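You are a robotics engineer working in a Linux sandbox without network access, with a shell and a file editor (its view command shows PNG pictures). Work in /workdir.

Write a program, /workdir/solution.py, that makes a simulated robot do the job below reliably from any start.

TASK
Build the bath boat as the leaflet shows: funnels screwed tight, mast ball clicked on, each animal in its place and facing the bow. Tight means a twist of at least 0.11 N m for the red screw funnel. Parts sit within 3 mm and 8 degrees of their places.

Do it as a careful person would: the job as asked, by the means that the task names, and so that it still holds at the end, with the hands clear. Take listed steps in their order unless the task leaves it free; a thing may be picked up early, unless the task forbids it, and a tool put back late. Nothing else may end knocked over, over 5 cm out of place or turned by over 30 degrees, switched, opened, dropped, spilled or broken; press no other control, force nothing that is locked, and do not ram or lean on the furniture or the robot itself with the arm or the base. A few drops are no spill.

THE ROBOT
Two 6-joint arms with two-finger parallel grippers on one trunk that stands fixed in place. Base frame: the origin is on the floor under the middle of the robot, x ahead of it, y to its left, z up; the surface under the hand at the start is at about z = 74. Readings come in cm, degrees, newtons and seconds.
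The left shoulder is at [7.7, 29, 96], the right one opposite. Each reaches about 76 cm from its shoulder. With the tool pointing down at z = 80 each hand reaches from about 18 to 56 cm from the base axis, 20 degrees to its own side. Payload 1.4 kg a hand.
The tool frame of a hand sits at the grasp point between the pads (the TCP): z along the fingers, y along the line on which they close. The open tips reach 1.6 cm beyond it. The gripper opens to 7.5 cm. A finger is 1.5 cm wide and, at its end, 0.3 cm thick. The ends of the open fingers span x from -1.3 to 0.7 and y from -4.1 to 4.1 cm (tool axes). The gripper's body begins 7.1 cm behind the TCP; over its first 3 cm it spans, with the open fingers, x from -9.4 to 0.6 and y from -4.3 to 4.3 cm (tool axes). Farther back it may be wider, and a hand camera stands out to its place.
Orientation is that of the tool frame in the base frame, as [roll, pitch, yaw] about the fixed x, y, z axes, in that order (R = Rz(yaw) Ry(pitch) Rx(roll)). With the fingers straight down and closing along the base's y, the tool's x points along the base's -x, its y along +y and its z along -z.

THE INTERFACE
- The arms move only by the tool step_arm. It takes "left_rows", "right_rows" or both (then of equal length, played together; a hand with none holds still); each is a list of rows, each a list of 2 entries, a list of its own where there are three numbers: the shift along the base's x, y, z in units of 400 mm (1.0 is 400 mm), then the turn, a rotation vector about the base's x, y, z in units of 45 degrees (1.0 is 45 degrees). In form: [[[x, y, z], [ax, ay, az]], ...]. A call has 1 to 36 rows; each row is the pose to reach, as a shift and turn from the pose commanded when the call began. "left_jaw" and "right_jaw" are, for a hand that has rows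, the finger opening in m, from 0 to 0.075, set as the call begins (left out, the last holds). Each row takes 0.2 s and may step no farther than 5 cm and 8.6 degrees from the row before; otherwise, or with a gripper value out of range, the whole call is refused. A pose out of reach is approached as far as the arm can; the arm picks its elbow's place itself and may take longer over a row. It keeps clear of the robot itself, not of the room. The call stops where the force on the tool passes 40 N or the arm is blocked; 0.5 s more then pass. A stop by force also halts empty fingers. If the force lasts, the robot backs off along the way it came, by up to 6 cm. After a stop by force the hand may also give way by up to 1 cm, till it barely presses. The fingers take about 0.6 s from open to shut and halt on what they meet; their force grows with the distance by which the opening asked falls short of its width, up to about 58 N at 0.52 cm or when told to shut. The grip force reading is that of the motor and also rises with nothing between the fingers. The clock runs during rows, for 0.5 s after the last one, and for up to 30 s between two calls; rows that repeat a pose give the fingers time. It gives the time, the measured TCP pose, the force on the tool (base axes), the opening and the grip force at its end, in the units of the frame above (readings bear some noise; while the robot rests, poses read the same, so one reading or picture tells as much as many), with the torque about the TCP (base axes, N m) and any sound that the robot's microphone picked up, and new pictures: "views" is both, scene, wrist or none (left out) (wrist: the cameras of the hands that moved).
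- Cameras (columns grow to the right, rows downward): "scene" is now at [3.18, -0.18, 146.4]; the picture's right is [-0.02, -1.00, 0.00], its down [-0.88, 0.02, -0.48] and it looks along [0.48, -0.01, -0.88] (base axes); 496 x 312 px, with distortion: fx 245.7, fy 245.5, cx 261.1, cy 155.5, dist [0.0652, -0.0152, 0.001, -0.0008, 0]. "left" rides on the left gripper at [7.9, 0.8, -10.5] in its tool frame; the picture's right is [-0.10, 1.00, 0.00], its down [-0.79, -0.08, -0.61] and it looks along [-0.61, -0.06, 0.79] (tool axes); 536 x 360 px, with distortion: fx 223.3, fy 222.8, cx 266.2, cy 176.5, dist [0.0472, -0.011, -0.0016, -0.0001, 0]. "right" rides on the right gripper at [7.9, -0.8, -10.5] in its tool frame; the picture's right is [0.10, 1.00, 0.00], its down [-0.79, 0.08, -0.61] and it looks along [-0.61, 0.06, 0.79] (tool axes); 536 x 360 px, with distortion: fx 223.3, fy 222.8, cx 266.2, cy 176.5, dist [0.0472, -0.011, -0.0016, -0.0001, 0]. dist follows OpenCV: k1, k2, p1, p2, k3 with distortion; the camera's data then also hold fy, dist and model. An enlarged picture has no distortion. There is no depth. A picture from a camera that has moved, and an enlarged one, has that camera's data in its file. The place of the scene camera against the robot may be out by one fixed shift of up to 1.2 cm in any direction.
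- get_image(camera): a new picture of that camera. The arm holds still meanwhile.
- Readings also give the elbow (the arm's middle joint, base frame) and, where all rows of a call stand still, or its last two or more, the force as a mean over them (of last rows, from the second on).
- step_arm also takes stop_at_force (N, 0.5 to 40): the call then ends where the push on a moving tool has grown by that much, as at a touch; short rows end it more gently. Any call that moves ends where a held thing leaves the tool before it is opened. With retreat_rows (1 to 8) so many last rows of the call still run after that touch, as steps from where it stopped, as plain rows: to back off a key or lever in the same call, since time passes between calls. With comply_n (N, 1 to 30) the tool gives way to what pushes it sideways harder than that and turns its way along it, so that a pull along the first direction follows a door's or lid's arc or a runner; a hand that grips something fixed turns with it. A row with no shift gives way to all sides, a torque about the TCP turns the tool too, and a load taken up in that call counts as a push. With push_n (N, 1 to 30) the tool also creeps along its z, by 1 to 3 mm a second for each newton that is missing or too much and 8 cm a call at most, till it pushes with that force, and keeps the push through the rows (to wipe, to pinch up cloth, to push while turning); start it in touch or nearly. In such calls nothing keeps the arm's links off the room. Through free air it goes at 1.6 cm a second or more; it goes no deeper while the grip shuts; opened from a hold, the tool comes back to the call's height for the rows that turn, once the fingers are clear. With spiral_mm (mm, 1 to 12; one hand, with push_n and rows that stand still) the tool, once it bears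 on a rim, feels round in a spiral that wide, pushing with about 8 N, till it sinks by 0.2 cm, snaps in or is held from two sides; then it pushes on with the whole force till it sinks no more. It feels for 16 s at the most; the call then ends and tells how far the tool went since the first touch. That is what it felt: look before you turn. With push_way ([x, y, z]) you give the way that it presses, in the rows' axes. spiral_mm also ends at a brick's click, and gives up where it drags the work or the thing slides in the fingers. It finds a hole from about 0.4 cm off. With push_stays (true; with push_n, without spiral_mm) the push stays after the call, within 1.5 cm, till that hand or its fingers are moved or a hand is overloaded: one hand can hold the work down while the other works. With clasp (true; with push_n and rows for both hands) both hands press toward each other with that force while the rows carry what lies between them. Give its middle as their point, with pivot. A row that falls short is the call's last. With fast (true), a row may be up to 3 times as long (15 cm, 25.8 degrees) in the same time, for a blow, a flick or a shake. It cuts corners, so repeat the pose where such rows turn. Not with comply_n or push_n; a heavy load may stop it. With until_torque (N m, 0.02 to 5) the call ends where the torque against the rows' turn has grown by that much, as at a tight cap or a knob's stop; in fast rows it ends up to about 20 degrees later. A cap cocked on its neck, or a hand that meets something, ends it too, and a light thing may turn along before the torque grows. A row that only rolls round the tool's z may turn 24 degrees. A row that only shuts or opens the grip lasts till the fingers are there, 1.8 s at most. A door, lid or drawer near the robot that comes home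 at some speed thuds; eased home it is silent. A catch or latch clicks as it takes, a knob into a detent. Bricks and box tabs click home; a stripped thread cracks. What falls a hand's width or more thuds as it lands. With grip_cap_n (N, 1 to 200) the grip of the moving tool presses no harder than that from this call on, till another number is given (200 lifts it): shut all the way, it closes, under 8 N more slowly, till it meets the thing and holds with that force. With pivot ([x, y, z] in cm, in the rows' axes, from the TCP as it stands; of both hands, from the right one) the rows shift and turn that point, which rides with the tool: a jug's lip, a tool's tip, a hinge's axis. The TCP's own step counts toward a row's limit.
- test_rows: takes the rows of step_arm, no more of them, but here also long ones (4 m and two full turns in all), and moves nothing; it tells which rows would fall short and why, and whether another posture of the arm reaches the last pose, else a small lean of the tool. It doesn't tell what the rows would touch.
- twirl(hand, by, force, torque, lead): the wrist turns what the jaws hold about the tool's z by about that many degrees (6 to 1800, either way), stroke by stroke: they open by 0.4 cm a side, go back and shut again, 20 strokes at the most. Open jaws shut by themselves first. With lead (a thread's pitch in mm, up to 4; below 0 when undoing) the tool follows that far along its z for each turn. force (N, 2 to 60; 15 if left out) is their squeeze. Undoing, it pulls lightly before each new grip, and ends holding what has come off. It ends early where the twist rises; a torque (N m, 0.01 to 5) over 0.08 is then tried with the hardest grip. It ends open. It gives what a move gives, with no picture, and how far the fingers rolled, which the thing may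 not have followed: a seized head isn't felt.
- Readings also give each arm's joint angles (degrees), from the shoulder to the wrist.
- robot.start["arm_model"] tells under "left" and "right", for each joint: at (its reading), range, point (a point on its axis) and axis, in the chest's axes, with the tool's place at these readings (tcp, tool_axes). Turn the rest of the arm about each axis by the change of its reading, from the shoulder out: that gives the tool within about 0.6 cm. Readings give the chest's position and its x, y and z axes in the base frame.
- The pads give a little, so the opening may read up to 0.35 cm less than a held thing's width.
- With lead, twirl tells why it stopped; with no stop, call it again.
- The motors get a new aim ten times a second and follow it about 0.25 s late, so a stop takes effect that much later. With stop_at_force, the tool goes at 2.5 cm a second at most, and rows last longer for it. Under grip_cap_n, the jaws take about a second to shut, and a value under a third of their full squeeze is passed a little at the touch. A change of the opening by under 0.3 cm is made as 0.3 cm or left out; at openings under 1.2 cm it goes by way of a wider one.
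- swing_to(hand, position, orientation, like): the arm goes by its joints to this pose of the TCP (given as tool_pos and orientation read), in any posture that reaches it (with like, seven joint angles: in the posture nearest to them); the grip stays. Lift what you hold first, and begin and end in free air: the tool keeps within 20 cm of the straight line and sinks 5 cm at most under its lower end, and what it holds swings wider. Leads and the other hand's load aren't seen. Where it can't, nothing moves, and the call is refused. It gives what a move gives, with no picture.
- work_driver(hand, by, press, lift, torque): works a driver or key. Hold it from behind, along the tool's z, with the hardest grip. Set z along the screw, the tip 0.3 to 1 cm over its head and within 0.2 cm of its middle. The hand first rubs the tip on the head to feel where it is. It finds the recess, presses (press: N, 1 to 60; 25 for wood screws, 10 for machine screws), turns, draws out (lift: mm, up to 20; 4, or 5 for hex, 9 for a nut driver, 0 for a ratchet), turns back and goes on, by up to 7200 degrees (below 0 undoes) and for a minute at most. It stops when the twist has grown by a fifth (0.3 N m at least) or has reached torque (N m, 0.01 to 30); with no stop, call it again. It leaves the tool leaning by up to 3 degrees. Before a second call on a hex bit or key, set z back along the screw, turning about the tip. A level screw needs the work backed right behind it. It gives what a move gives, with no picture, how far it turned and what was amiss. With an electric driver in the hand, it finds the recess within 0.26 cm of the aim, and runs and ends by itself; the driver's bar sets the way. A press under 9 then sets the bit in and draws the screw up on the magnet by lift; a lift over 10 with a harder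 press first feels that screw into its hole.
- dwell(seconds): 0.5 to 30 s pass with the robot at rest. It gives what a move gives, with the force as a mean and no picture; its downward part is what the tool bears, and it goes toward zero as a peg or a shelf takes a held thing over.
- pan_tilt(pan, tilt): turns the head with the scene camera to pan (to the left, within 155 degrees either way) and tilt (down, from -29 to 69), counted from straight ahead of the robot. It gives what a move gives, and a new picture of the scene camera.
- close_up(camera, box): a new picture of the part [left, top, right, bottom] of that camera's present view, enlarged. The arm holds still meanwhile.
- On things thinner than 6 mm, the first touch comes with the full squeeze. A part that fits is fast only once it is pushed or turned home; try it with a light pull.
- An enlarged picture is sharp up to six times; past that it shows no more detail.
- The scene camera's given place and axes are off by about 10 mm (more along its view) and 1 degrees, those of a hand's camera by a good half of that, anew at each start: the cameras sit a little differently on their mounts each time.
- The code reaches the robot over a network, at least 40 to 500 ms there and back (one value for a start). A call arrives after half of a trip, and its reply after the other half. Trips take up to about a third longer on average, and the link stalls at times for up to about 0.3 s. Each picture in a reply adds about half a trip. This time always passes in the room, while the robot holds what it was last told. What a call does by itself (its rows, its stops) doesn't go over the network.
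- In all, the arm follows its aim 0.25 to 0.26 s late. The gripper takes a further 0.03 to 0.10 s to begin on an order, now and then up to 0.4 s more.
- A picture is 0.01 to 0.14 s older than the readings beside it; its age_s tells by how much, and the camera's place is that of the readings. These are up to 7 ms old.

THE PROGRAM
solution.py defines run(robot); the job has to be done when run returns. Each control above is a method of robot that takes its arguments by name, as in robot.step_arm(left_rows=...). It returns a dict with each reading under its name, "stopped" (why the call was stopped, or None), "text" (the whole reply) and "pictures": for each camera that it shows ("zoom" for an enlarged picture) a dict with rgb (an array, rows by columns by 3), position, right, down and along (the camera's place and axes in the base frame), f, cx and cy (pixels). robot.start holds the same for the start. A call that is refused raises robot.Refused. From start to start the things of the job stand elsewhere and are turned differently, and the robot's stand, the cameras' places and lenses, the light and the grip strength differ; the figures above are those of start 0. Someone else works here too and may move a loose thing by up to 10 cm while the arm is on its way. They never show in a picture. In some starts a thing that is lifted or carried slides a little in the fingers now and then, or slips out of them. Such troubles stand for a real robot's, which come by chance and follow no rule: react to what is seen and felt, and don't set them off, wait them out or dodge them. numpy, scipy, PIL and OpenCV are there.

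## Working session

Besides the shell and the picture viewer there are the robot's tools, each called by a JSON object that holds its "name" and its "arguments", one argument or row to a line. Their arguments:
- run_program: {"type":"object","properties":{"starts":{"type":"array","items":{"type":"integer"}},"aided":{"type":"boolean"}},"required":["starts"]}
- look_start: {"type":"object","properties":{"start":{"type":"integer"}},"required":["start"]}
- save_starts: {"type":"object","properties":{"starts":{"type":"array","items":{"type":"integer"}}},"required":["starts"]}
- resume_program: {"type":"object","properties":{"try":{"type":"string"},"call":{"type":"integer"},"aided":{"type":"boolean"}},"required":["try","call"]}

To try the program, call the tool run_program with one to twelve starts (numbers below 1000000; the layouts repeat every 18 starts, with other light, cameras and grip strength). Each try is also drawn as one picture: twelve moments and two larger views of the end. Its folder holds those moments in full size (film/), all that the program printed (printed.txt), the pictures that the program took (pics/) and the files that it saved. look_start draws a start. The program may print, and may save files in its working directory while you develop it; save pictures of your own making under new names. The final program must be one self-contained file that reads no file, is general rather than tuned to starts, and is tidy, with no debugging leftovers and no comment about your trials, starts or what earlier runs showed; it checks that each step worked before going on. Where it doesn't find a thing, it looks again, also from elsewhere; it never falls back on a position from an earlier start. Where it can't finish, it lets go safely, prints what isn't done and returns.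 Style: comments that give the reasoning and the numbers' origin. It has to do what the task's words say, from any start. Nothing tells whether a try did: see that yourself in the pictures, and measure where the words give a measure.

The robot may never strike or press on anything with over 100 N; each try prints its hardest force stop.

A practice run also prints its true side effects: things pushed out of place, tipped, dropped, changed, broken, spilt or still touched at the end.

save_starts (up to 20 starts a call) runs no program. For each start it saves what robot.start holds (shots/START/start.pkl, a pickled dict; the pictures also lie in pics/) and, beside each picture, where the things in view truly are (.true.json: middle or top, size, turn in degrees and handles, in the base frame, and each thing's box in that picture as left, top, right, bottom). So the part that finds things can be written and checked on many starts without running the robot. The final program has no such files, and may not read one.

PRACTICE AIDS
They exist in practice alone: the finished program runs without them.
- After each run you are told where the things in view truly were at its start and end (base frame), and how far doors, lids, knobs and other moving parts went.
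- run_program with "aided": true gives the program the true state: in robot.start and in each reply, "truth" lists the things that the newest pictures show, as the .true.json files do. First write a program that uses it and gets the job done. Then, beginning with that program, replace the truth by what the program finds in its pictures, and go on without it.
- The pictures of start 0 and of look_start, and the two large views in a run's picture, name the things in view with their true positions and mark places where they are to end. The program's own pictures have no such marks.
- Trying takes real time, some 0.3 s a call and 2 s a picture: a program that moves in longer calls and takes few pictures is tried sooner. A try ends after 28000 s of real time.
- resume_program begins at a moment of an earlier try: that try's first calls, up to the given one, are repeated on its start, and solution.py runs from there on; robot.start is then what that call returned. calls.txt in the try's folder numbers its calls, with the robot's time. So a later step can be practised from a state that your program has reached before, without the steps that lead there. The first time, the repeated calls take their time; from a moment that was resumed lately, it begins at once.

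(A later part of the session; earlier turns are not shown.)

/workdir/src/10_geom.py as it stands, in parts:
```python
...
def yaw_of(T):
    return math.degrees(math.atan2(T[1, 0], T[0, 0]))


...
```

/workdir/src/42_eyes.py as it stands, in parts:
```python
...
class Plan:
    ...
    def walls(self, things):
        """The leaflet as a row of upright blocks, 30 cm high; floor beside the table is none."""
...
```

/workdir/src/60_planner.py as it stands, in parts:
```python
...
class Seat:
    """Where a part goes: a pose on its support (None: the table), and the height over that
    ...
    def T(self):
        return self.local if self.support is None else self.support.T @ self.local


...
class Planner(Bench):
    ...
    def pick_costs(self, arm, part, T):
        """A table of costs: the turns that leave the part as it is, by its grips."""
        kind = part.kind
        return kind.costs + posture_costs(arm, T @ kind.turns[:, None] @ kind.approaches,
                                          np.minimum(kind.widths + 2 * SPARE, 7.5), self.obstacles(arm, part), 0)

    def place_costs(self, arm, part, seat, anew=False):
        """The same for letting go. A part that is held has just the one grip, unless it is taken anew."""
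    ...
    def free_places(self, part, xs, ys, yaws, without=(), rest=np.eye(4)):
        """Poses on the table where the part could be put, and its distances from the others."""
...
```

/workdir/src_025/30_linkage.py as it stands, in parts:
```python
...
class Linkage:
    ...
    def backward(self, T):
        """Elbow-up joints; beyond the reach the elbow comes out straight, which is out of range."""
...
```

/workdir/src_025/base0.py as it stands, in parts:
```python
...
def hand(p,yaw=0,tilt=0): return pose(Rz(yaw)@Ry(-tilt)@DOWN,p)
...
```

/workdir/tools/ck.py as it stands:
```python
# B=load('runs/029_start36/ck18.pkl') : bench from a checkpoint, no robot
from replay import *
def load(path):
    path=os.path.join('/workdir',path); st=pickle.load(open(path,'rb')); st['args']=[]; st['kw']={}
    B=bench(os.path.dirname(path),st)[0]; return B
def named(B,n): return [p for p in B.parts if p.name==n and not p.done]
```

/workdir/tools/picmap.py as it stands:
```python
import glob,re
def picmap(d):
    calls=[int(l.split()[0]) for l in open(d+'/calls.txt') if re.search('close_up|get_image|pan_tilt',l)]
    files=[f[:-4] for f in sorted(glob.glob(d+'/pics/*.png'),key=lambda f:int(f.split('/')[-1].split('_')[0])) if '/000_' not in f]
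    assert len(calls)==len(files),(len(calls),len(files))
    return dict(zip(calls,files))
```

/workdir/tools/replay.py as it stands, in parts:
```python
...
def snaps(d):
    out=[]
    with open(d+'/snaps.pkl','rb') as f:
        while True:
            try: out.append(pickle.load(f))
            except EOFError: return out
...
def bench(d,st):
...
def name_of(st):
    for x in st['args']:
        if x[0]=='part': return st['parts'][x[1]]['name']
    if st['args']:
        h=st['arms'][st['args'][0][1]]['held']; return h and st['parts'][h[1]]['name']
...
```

View /workdir/pics/a.png

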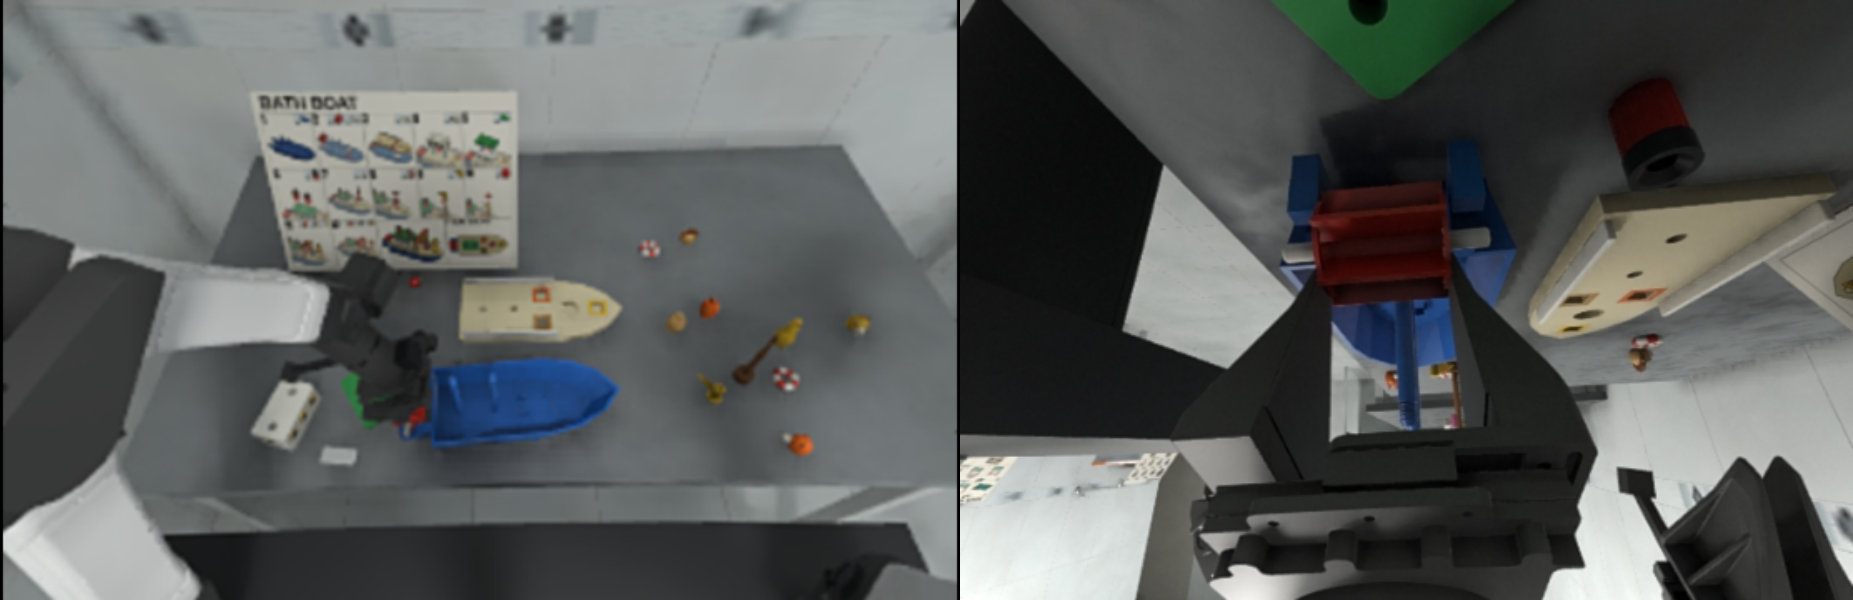

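```bash
cd /workdir && ls runs/029_start20/pics | grep "^19[3-9]\|^20[0-9]\|^21" | grep png | tr '\n' ' '; python - <<'E'
import cv2,numpy as np
d='runs/029_start20/pics/'
ims=[cv2.imread(d+n+'.png') for n in ('195_right','200_right','211_right','217_right')]
ims=[cv2.resize((255*(x[::-1,::-1]/255.)**.6).astype(np.uint8)[40:,:300],None,fx=3,fy=3,interpolation=cv2.INTER_CUBIC) for x in ims]
cv2.imwrite('pics/a.png',np.hstack(ims[:2]))
E
```

```text
193_left.png 194_zoom.png 195_right.png 196_zoom.png 198_left.png 199_zoom.png 200_right.png 201_zoom.png 204_left.png 205_zoom.png 206_right.png 207_zoom.png 209_left.png 210_zoom.png 211_right.png 212_zoom.png 215_left.png 216_zoom.png 217_right.png 218_zoom.png 
```

View /workdir/pics/a.png

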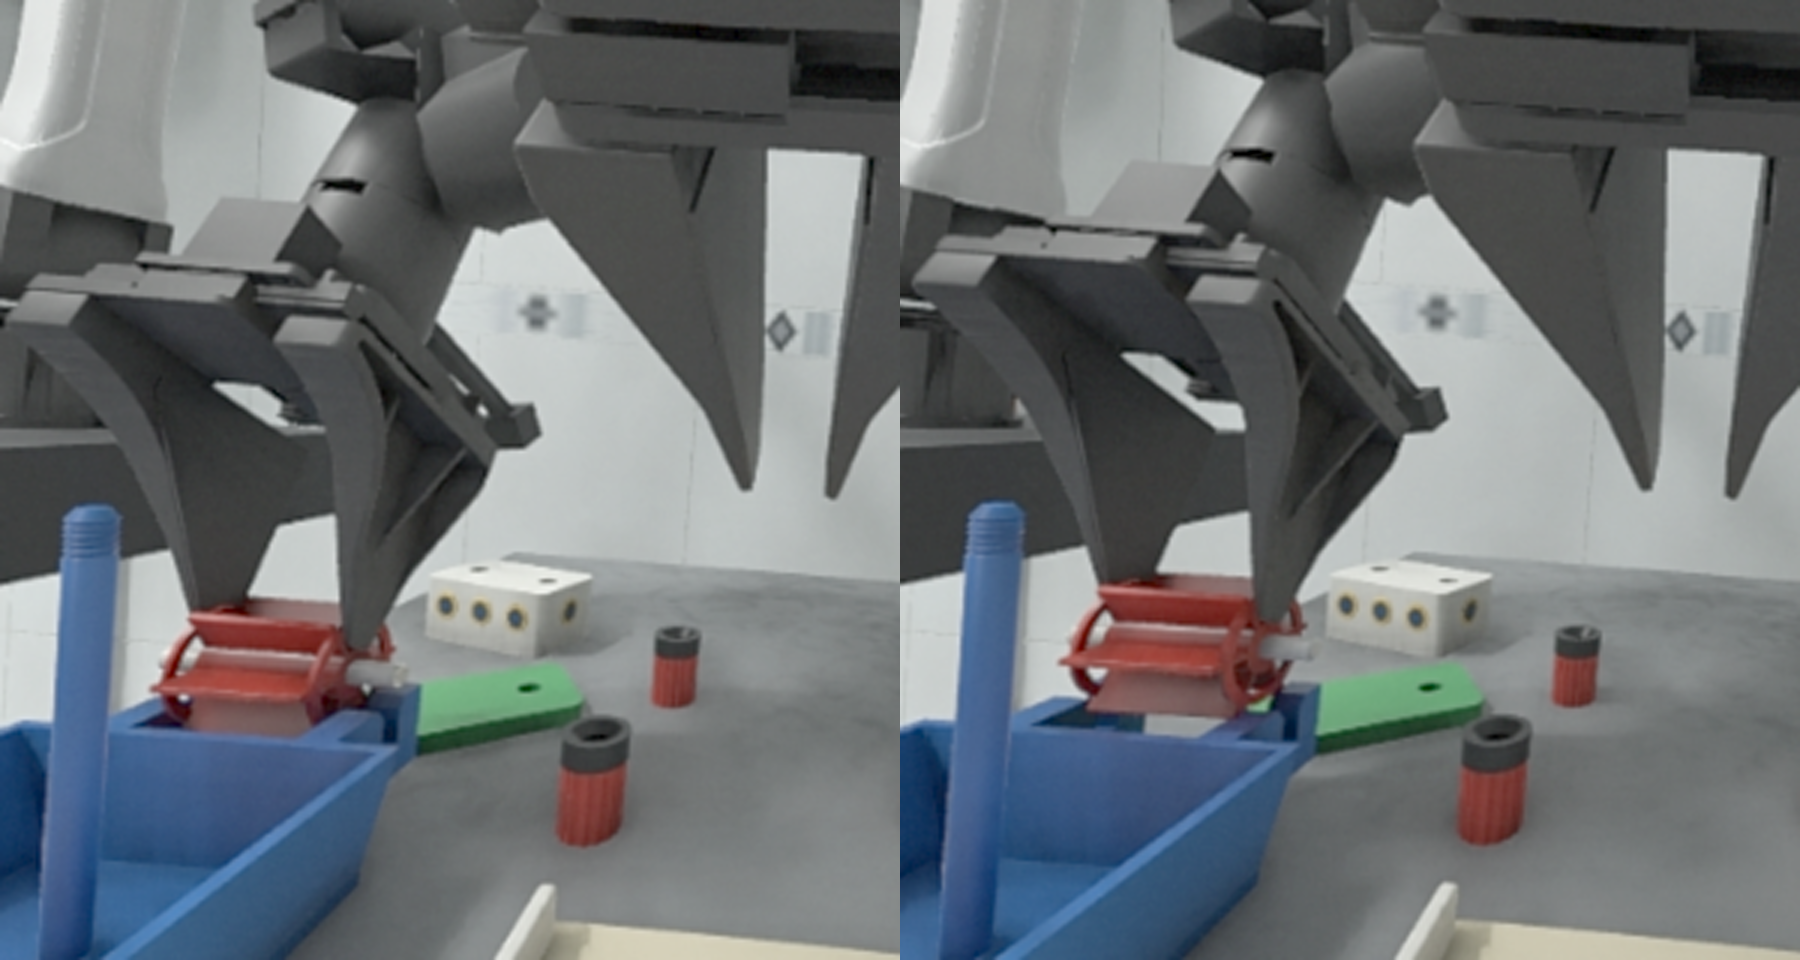

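```bash
cd /workdir/tools && cat > t41.py <<'E'
from replay import *
d='/workdir/runs/029_start20'
for st in snaps(d):
    if 156<st['n']<232 and st['what']=='measure':
        B,args,kw=bench(d,st); arm=args[0]
        lag=arm.linkage.backward(arm.aim)-arm.q
        print(st['n'],np.degrees(lag).round(1),(lag*arm.STIFFNESS).round(2),arm.force, arm.hand.T[:3,3])
E
python t41.py; head -c 1500 ../runs/029_start20/calls.txt | head -3; sed -n '/^def hand_shape/,/^def /p;/^FINGER/,/^$/p' ../src/25_shapes.py; sed -n '/^def hull_shape/,/^def deck/p;/^def wheel_shape/,/^def ball/p' ../src/25_shapes.py
```

```text
161 [-0.3  0.6  0.2 -0.4 -0.2 -0.3] [-0.41  0.85  0.28 -0.08 -0.03 -0.06] [0.8 0.5 2.7] [34.22 14.15 81.9 ]
166 [-0.3  1.3  1.6 -1.9 -0.6 -0.2] [-0.4   1.79  2.17 -0.33 -0.1  -0.03] [4.4 1.8 7.3] [34.76 13.7  82.73]
171 [-0.2  2.4  1.7 -0.8 -1.3  0.1] [-0.34  3.36  2.31 -0.13 -0.23  0.02] [ 1.4  1.9 12.5] [35.03 13.57 82.71]
176 [-0.5  3.7  1.9 -1.5 -2.3 -0. ] [-0.67  5.17  2.68 -0.26 -0.4  -0.  ] [-2.6  2.3 15.9] [34.65 13.7  82.75]
182 [-0.7  5.3  3.2  0.4 -4.3 -0.2] [-0.94  7.38  4.49  0.07 -0.76 -0.03] [-2.5  4.5 20.8] [36.06 13.07 81.55]
197 [-0.9  3.2  1.3 -4.  -0.5 -0.5] [-1.29  4.51  1.84 -0.7  -0.09 -0.08] [-3.7  6.3 19.4] [31.28 16.07 80.74]
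212 [-0.3  2.9  1.6 -2.3 -1.9  0.3] [-0.48  4.02  2.3  -0.4  -0.33  0.05] [-0.8  3.5 13.9] [32.92 11.85 82.28]
227 [-0.4  0.9  0.  -0.3 -0.5 -0.8] [-0.55  1.28  0.03 -0.05 -0.08 -0.14] [0.8 1.3 2. ] [32.32 13.03 80.64]
1 5.5 s step_arm
2 7.9 s step_arm
3 9.1 s pan_tilt
FINGER = np.array([(-6.45, -7.0, 0.65, 0.41, 2.30), (-3.95, -5.45, 0.62, 0.25, 1.86),
                   (-2.45, -4.05, 0.60, 0.15, 1.25), (-1.25, -2.95, 0.58, 0.08, 0.77),
                   (0.37, -1.55, 0.57, 0.00, 0.49), (1.45, -0.31, 0.54, 0.01, 0.31),
                   (1.60, -0.27, 0.50, 0.06, 0.16)])

def hand_shape():
    """The gripper's body, wrist and camera, only as something that hides other things."""
    s = Shape().prism(rectangle(10.6, 10, -4.1), -11, -6.6, 'any').prism(circle(3.6, -4.4, n=10), -27, -11, 'any')
    s.prism(circle(0.8, n=6), 0, 8.5, 'any', pose((-1.5, 0, -13.2), about('y', 78)))
    return s.prism(rectangle(4, 4.4, 8.3), -13.6, -9.8, 'any')
def hull_shape():
    keel = boat_outline([(-14, 5.04), (1.79, 5.04), (5.80, 4.07), (8.67, 2.33), (11.05, 0)])
    wall = boat_outline([(1, -1), (-0.1, -1), (-0.3, -1), (-0.7, -0.8), (-1.4, 0)]) * 0.45
    s = Shape().loft([level(keel, 0), level(GUNWALE, 4.5), level(GUNWALE + wall, 4.5), level(keel + wall, 0.45)],
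                     'blue')
    s.sharp[3 * len(keel):4 * len(keel)] = False
    for x in POSTS:
        s.lathe([(0.49, 0.2), (0.49, 11.97), (0.29, 12.30)], 'blue', pose((x, 0, 0)), 24)
    for y in (2.7, -3.9):
        for side, end in ((-1, -18.5), (1, -14)):
            cheek = [(end, 2.78), (-16.8 + side * 0.45, 2.78), (-16.8 + side * 0.45, 4.08),
                     (-16.8 + side * 0.73, 4.5), (end, 4.5)]
            s.prism(np.array(cheek[::-side]), y, y + 1.2, 'blue', pose(R=SIDEWAYS))
        s.prism(rectangle(4.5, 1.13, -16.25, 2.215), y, y + 1.2, 'blue', pose(R=SIDEWAYS))
    middle, long, wide, rib, stub, top = 1.50, 5.20, 2.40, 0.30, 1.38, 1.25   # the ballast's cradle
    for sx in (1, -1):
        s.prism(rectangle(rib, wide + 2 * rib, middle + sx * (long + rib) / 2), 0.4, top, 'blue')
        for sy in (1, -1):
            s.prism(rectangle(stub, rib, middle + sx * (long - stub) / 2, sy * (wide + rib) / 2), 0.4, top, 'blue')
    return s


def deck_shape():
def wheel_shape():
    """It rests on two of its six paddles, with the axle along y."""
    T = pose((0, 0, 2.11), SIDEWAYS)
    axle, reach, rim, inner = 0.39, 2.38, 2.01, 1.59
    s = Shape().lathe([(axle - 0.1, -4.3), (axle, -4.2), (axle, 4.2), (axle - 0.1, 4.3)], 'white', T, 20)
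    s.prism(circle(0.91, n=12), -2.5, 2.5, 'red', T)
    for k in range(6):
        s.prism(rectangle(reach - 0.4, 0.24, reach / 2 + 0.2), -2.5, 2.5, 'red', T @ upright(0, 0, 0, 60 * k))
    for z in (-2.5, 2.3):
        s.ring([(inner, z), (rim, z), (rim, z + 0.2), (inner, z + 0.2)], 'red', T)
    return s


def funnel_shape():
    foot, cap, band = 1.20, 1.23, 2.57
    return Shape().lathe([(foot, 0), (foot, band), (cap, band + 0.001), (cap, 3.6), (0.9, 3.6)],
                         ['red', 'black', 'black', 'black'])


def ball_shape():
```

```bash
cd /workdir/tools && cat > t42.py <<'E'
from replay import *
rows=[]
for d in sorted(glob.glob('/workdir/runs/029_*')):
    for st in snaps(d):
        if st['what'] in('refind','measure') and st['args'][0][0]=='arm':
            a=st['arms'][st['args'][0][1]]
            rows.append((d[-2:],st['n'],st['what'],name_of(st),*a['bias'][:3],*np.degrees(a['bias'][3:]),*a['force']))
for w in('refind','measure'):
    A=np.array([r[4:] for r in rows if r[2]==w and not(r[0]=='20' and 160<r[1]<240)]); print(w,len(A)); print(np.percentile(A,[0,1,10,50,90,99,100],axis=0).round(2))
for r in rows:
    if max(map(abs,r[4:7]))>0.9: print(r[:4],np.round(r[4:],1))
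E
python t42.py | head -60
```

```text
refind 225
[[ -0.28  -0.09  -0.56  -0.75  -0.8   -1.83 -15.8   -6.    -3.  ]
 [ -0.18  -0.09  -0.44  -0.7   -0.74  -0.65 -11.56  -5.4   -1.4 ]
 [ -0.09  -0.05  -0.23  -0.44  -0.51  -0.51  -6.22  -0.8    0.4 ]
 [  0.01   0.05  -0.05  -0.08  -0.04  -0.     0.     0.4    1.5 ]
 [  0.12   0.17   0.1    0.18   0.19   0.22   3.2    2.06   2.5 ]
 [  0.25   0.27   0.26   0.38   0.41   0.6    7.68   7.12   3.25]
 [  0.3    0.34   0.62   0.56   0.48   0.84   8.8    9.8    3.6 ]]
measure 649
[[ -0.17  -0.32  -0.67  -0.76  -0.78  -0.71 -10.9  -10.7   -4.2 ]
 [ -0.12  -0.2   -0.21  -0.65  -0.76  -0.6   -5.9   -5.26  -1.55]
 [ -0.07  -0.06  -0.12  -0.42  -0.5   -0.46  -2.8   -1.72   0.1 ]
 [  0.04   0.05   0.05  -0.12  -0.08  -0.01  -0.2    0.6    1.7 ]
 [  0.16   0.16   0.26   0.31   0.31   0.33   2.2    3.3    4.  ]
 [  0.25   0.25   0.55   0.65   0.6    0.68   5.1    7.71   7.4 ]
 [  0.33   0.29   0.61   1.03   0.63   0.96   7.4   10.8    8.8 ]]
('20', 171, 'measure', 'wheel') [-0.9  0.6 -1.4  1.7  1.6 -0.8  1.4  1.9 12.5]
('20', 176, 'measure', 'wheel') [-1.1  0.9 -2.2  2.2  2.8 -1.1 -2.6  2.3 15.9]
('20', 182, 'measure', 'wheel') [-1.4  1.2 -2.9  2.5  3.9 -1.6 -2.5  4.5 20.8]
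('20', 197, 'measure', 'wheel') [-0.3 -0.1 -1.5  0.3  0.5  0.  -3.7  6.3 19.4]
('20', 212, 'measure', 'wheel') [-0.4  0.6 -1.6  0.2  1.9  0.1 -0.8  3.5 13.9]
```

```bash
cd /workdir/tools && cat > t43.py <<'E'
from replay import *
d='/workdir/runs/029_start22'
st=snaps(d)[-1]
B,args,kw=bench(d,st); arm=args[0]; part=B.deck
print(B.front,[(p.name,p.T[:2,3].round()) for p in B.parts]); print(B.walls[:,:2].round())
xs, ys = np.arange(B.front, 57, 2.5), np.arange(-42, 43, 3.0)
poses,room=B.free_places(part,xs,ys,range(0,360,15)); print(len(poses))
seat=B.seat(part)
last={a:B.place_costs(a,part,seat,anew=True).min(0) for a in B.arms}
for T,r in zip(poses,room):
    c=B.place_costs(arm,part,Seat(None,T)).min()
    print(T[:2,3].round(1),round(yaw_of(T)),'%.1f %.1f'%(r,c),[round((last[a]+B.pick_costs(a,part,T)).min(),1) for a in B.arms])
E
python t43.py | cut -c1-900 | head -70; cp ../runs/029_start22/film/11*.png ../pics/a.png
```

```text
30.71091720302637 [('hull', array([35., -3.])), ('deck', array([ 56., -35.])), ('wheel', array([33., 26.])), ('ballast', array([68., 33.])), ('cabin', array([60., 25.])), ('roof', array([49., 40.])), ('funnel', array([39., 44.])), ('mast', array([ 37., -21.])), ('buoy', array([ 35., -35.])), ('pennant', array([ 62., -38.])), ('ball', array([61., 17.])), ('fox body', array([62., -9.])), ('fox head', array([ 61., -16.])), ('lion body', array([ 50., -43.])), ('lion head', array([ 45., -15.])), ('giraffe body', array([ 49., -10.])), ('giraffe head', array([ 44., -22.])), ('funnel', array([49., 51.])), ('buoy', array([ 52., -31.]))]
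[[82. 16.]
 [82. 18.]
 [82. 22.]
 [82. 24.]
 [82. 28.]
 [82. 30.]
 [82. 34.]
 [83. 36.]
 [83. 40.]
 [83. 42.]
 [83. 46.]
 [83. 48.]
 [84. 52.]
 [84. 54.]
 [84. 58.]
 [90. 60.]
 [97. 64.]]
82
[45.7 18. ] 120 1.4 inf [np.float64(inf), np.float64(inf)]
[45.7 21. ] 105 1.8 inf [np.float64(1.7), np.float64(inf)]
[45.7 21. ] 120 1.1 inf [np.float64(inf), np.float64(inf)]
[45.7 24. ] 105 1.3 inf [np.float64(0.8), np.float64(inf)]
[45.7 24. ] 120 1.3 inf [np.float64(inf), np.float64(inf)]
[48.2  9. ] 90 1.5 inf [np.float64(1.3), np.float64(inf)]
[48.2  9. ] 105 1.1 inf [np.float64(inf), np.float64(inf)]
[48.2  9. ] -90 1.2 inf [np.float64(0.4), np.float64(4.3)]
[48.2 12. ] 90 1.5 inf [np.float64(0.8), np.float64(inf)]
[48.2 12. ] 105 1.8 inf [np.float64(inf), np.float64(inf)]
[48.2 12. ] 120 1.0 inf [np.float64(inf), np.float64(0.6)]
[48.2 12. ] -90 1.1 inf [np.float64(0.4), np.float64(2.8)]
[48.2 12. ] -75 1.9 inf [np.float64(0.3), np.float64(4.8)]
[48.2 15. ] 90 1.5 inf [np.float64(0.4), np.float64(inf)]
[48.2 15. ] 105 2.4 inf [np.float64(inf), np.float64(inf)]
[48.2 15. ] 120 2.5 inf [np.float64(inf), np.float64(inf)]
[48.2 15. ] 135 1.2 inf [np.float64(inf), np.float64(inf)]
[48.2 15. ] -75 2.6 inf [np.float64(0.1), np.float64(3.6)]
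[48.2 18. ] 90 1.3 inf [np.float64(0.4), np.float64(inf)]
[48.2 18. ] 105 2.2 inf [np.float64(2.2), np.float64(inf)]
[48.2 18. ] 120 2.9 inf [np.float64(inf), np.float64(inf)]
[48.2 18. ] 135 1.2 inf [np.float64(inf), np.float64(inf)]
[48.2 18. ] -75 2.0 inf [np.float64(0.1), np.float64(8.1)]
[48.2 21. ] 105 1.6 inf [np.float64(3.3), np.float64(inf)]
[48.2 21. ] 120 1.4 inf [np.float64(inf), np.float64(inf)]
[50.7  6. ] 120 1.9 inf [np.float64(inf), np.float64(0.3)]
[50.7  6. ] -90 1.0 inf [np.float64(0.1), np.float64(0.7)]
[50.7  6. ] -75 2.5 inf [np.float64(0.1), np.float64(0.8)]
[50.7  9. ] 90 3.6 inf [np.float64(2.1), np.float64(inf)]
[50.7  9. ] 105 2.6 inf [np.float64(inf), np.float64(inf)]
[50.7  9. ] 120 2.3 inf [np.float64(inf), np.float64(0.7)]
[50.7  9. ] -75 1.9 inf [np.float64(0.1), np.float64(1.3)]
[50.7  9. ] -60 1.4 inf [np.float64(0.1), np.float64(1.7)]
[50.7 12. ] 90 1.2 inf [np.float64(1.3), np.float64(inf)]
[50.7 12. ] 105 3.1 inf [np.float64(inf), np.float64(inf)]
[50.7 12. ] 120 3.5 inf [np.float64(inf), np.float64(inf)]
[50.7 12. ] 135 2.3 inf [np.float64(inf), np.float64(inf)]
[50.7 12. ] -75 1.2 inf [np.float64(0.1), np.float64(3.5)]
[50.7 12. ] -60 2.8 inf [np.float64(0.1), np.float64(5.5)]
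[50.7 15. ] 105 1.2 inf [np.float64(inf), np.float64(inf)]
[50.7 15. ] 120 2.6 inf [np.float64(inf), np.float64(inf)]
[50.7 15. ] 135 1.6 inf [np.float64(inf), np.float64(inf)]
[50.7 15. ] -60 2.1 inf [np.float64(0.1), np.float64(inf)]
[50.7 15. ] -45 2.1 inf [np.float64(0.0), np.float64(inf)]
[53.2  3. ] -75 1.9 inf [np.float64(0.2), np.float64(0.8)]
[53.2  6. ] 120 1.8 inf [np.float64(inf), np.float64(1.0)]
[53.2  6. ] 135 1.3 inf [np.float64(inf), np.float64(1.9)]
[53.2  6. ] -75 2.4 inf [np.float64(0.1), np.float64(1.3)]
[53.2  6. ] -60 1.8 inf [np.float64(0.2), np.float64(1.8)]
[53.2  9. ] 90 1.5 inf [np.float64(inf), np.float64(inf)]
[53.2  9. ] 105 2.9 inf [np.float64(inf), np.float64(2.5)]
```

View /workdir/pics/a.png

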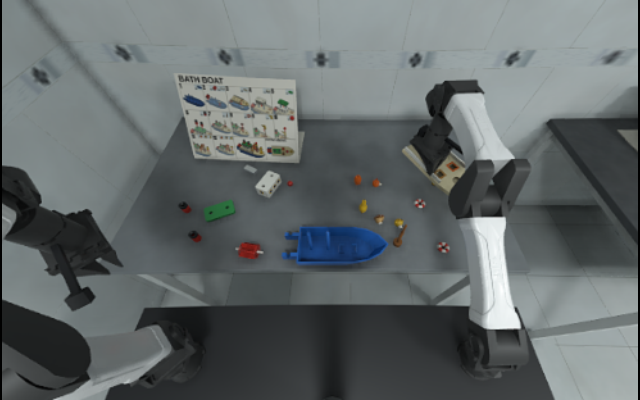

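```bash
cd /workdir && grep -l "is out of reach" runs/*/log.txt | head -20; awk '/===== 1[01] buoy/,0' runs/029_start25/log.txt | cut -c1-170 | grep -v "^ \+File" | tail -32 | head -24; cat tools/t35.py | head -30
```

```text
runs/023_start2/log.txt
runs/023_start9/log.txt
runs/024_start23/log.txt
runs/024_start24/log.txt
runs/025_start23/log.txt
runs/025_start24/log.txt
runs/026_start24/log.txt
runs/027_start23/log.txt
runs/027_start25/log.txt
runs/029_start20/log.txt
runs/029_start25/log.txt
runs/029_start31/log.txt
 901 1540 ===== 10 buoy
 907 1548 refind buoy 0.67 [-0.19 -0.19  0.  ] [ 0. -0.  0.] 0.00
 911 1556 grip buoy right 2.57 tilt 12.00 miss [0.05 0.07 0.  ] width 3.75 3.52 [ 26.  52.  71.  67.   7. -36.]
 914 1558 load buoy 0.85 [-0.07 -0.   -0.06] [ 0.1  2.1 -0.4]
 917 1568 observer left -4.13 [-67. -37. 121.  46.  -2.  -5.]
 923 1575 attempt buoy 0.62 [-0.09 -0.    0.1 ] [ 0.6 -1.6  0.3]
 923 1575 load buoy 0.77 [-0.16  0.    0.18] [ 1.5 -3.7 -1.5]
 923 1575 measure buoy [ 0.03  0.14 12.03] 4.00 0.00 ['0.77', '0.92', '0.82', '0.00'] drift [-0.03  0.05 -0.06] [-0.15 -0.02 -0.22]
 928 1580 load buoy 0.77 [ 0.    0.   -0.01] [-0.6  0.  -0.3]
 928 1580 measure buoy [-0.06  0.03 11.78] 1.04 0.00 ['0.75', '0.80', '0.86', '0.00'] drift [-0.04  0.1  -0.01] [-0.17 -0.02 -0.29]
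 929 1584 try buoy 0 [ 0.05 -0.02 10.48] 0.27 0.00 entry 11.10 aside [0. 0.] [0. 0.]
 933 1584 load buoy 0.81 [-0.  0.  0.] [ 0.1 -0.7 -0.5]
 933 1584 measure buoy [ 0.05 -0.02 10.5 ] 1.12 0.00 ['0.83', '0.77', '0.84', '0.00'] drift [-0.    0.11  0.02] [-0.15 -0.02 -0.32]
 934 1591 down buoy [-0.07  0.07 -0.04] 0.33 0.00
 940 1595 locate buoy [-0.05 -0.03  1.63] y-0.6 l0.7 0.81 hull 0.00 [34.26 -1.49 74.  ] y-98.7 l0.0
 940 1595 confirm buoy [-0.05 -0.03  0.03] 0.73 0.00 0.81
 941 1601 CHECKPOINT 11 call 941
 941 1601 ===== 11 buoy
 943 1601 TROUBLE the buoy is out of reach
 947 1611 TROUBLE the buoy is out of reach
 949 1611 TROUBLE the buoy is out of reach
 951 1611 TROUBLE the buoy is out of reach
 953 1611 TROUBLE the buoy is out of reach
 955 1611 TROUBLE the buoy is out of reach
from ck import *
B=load('runs/029_start25/ck01.pkl'); arm=B.arms[0]; arm.errors=arm.USUAL_ERRORS*0
for p in B.parts: p.known=False
B.walls=B.walls[:0]; out=[]
for p in B.parts[1:18]:
    rs=[]
    for yaw in range(0,min(p.kind.symmetry,180),30):
        for r in np.arange(80,55,-.5):
            if B.pick_costs(arm,p,upright(6+r,30,74,yaw)).min()<np.inf: break
        rs.append(r)
    out.append('%s %s'%(p.name,np.array(rs)))
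print('\n'.join(out))
```

```bash
cd /workdir && grep -h "confirm pennant" runs/029_*/log.txt | cut -c1-100; awk '/===== 12 pennant/,/===== 14/' runs/029_start33/log.txt | cut -c1-170 | grep -v "load\|attempt"; grep -h "confirm .* head" runs/029_*/log.txt | awk '{print $(NF-1)}' | tr '\n' ' '
```

```text
 986 1608 confirm pennant [ 0.06 -0.01  0.  ] 0.23 0.02 0.92
 960 1759 confirm pennant [-0.05  0.03  0.01] 0.21 -0.00 0.94
 982 1870 confirm pennant [0.01 0.01 0.03] 0.30 -0.18 0.87
 897 1495 confirm pennant [ 0.03  0.   -0.01] 0.26 -0.62 0.93
 986 1744 confirm pennant [ 0.05  0.04 -0.01] 0.08 -0.79 0.92
 970 1670 confirm pennant [-0.03 -0.03 -0.01] 0.56 0.40 0.94
 907 1568 confirm pennant [-0.03  0.04 -0.01] 0.32 -0.22 0.92
 899 1694 confirm pennant [-0.04 -0.01  0.  ] 0.43 0.15 0.89
 945 1694 confirm pennant [ 0.   -0.05  0.  ] 0.09 -0.13 0.92
 931 1612 ===== 12 pennant
 937 1627 refind pennant 0.92 [0.25 0.02 0.  ] [-0.  -0.   0.5] 0.01
 941 1635 grip pennant right 6.21 tilt 30.01 miss [ 0.41 -0.02  0.37] width 1.50 1.43 [ 6. 77. 18. 58. 11. 19.]
 947 1647 observer left -5.28 [-70. -39. 114.  58. -47. -35.]
 953 1654 measure pennant [0.04 0.17 5.03] 1.34 -2.75 ['0.78', '0.89', '0.79', '0.52'] drift [ 0.03  0.02 -0.06] [-0.08 -0.03 -0.1 ]
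 958 1658 measure pennant [-0.1   0.09  4.96] 0.11 0.31 ['0.80', '0.89', '0.80', '0.64'] drift [ 0.04  0.04 -0.04] [-0.09 -0.04 -0.1 ]
 959 1662 try pennant 0 [-0.08 -0.04  3.61] 0.26 0.31 entry 4.20 aside [0. 0.] [0. 0.]
 963 1662 measure pennant [-0.05 -0.01  3.64] 0.21 0.29 ['0.79', '0.89', '0.81', '0.64'] drift [ 0.06  0.05 -0.01] [-0.09 -0.03 -0.12]
 964 1666 down pennant [-0.1  -0.07 -0.03] 0.27 0.29
 970 1670 locate pennant [-0.03 -0.03  8.49] y0.4 l0.6 0.94 hull 0.64 [35.11  3.23 74.  ] y-95.1 l0.0
 970 1670 confirm pennant [-0.03 -0.03 -0.01] 0.56 0.40 0.94
 971 1677 CHECKPOINT 13 call 971
 971 1677 ===== 13 ball
 979 1692 refind ball 0.89 [-0.28  0.04 -0.  ] [-0.  0. -0.] 0.00
 983 1700 grip ball left 0.86 tilt 10.00 miss [ 0.   -0.    0.01] width 2.15 2.01 [12. 39. 90. 39. -1. -2.]
 989 1711 observer right -4.67 [  4. -22. 115.  41. -27. -22.]
 995 1718 measure ball [ 0.09 -0.05  1.89] 0.47 0.00 ['0.69', '0.80', '0.85', '0.38'] drift [-0.07 -0.01 -0.08] [-0.01 -0.03 -0.04]
1000 1722 measure ball [0.03 0.03 1.98] 0.25 0.00 ['0.67', '0.79', '0.83', '0.00'] drift [-0.05 -0.03 -0.07] [-0.02 -0.08 -0.1 ]
1001 1726 try ball 0 [-0.01 -0.08  0.36] 0.16 0.00 entry 1.15 aside [0. 0.] [0. 0.]
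1005 1726 measure ball [-0.1   0.01  0.47] 0.46 0.00 ['0.65', '0.74', '0.85', '0.00'] drift [ 0.07  0.1  -0.01] [-0.03 -0.1  -0.05]
1007 1731 press 4 [ 0.6 -0.3  3.1] [-0.21 -0.03  0.09] 0.76 0.00 [ 0.1  0.4  0.2 -0.1  0.   0. ]
1008 1732 press 8 [-3.8  3.4  4.7] [-0.22  0.04  0.02] 0.81 0.00 [ 0.2  0.4  0.4 -0.3  0.2  0. ]
1009 1733 press 12 [-3.4  3.6  7.8] [-0.16 -0.05 -0.05] 0.94 0.00 [ 0.1  0.5  0.3 -0.3  0.2  0. ]
1010 1734 press 16 [-2.3  3.6 12.4] [-0.12 -0.04 -0.15] 0.93 0.00 [ 0.1  0.6  0.4 -0.4  0.2  0. ]
1011 1736   REPLY heard: snap
1011 1736 press 20 [-1.9  2.1 16.1] [-0.09 -0.04 -0.28] 0.94 0.00 [ 0.   0.7  0.6 -0.7  0.2  0.1]
1015 1746 CHECKPOINT 14 call 1015
1015 1746 ===== 14 giraffe body
-0.53 0.96 0.13 1.44 1.68 0.39 0.47 1.31 1.16 0.84 17.20 0.04 0.66 -0.73 -0.61 -0.09 0.15 -0.35 1.79 -0.26 -2.63 0.52 -0.18 -0.04 0.84 0.55 -0.33 -0.00 
```

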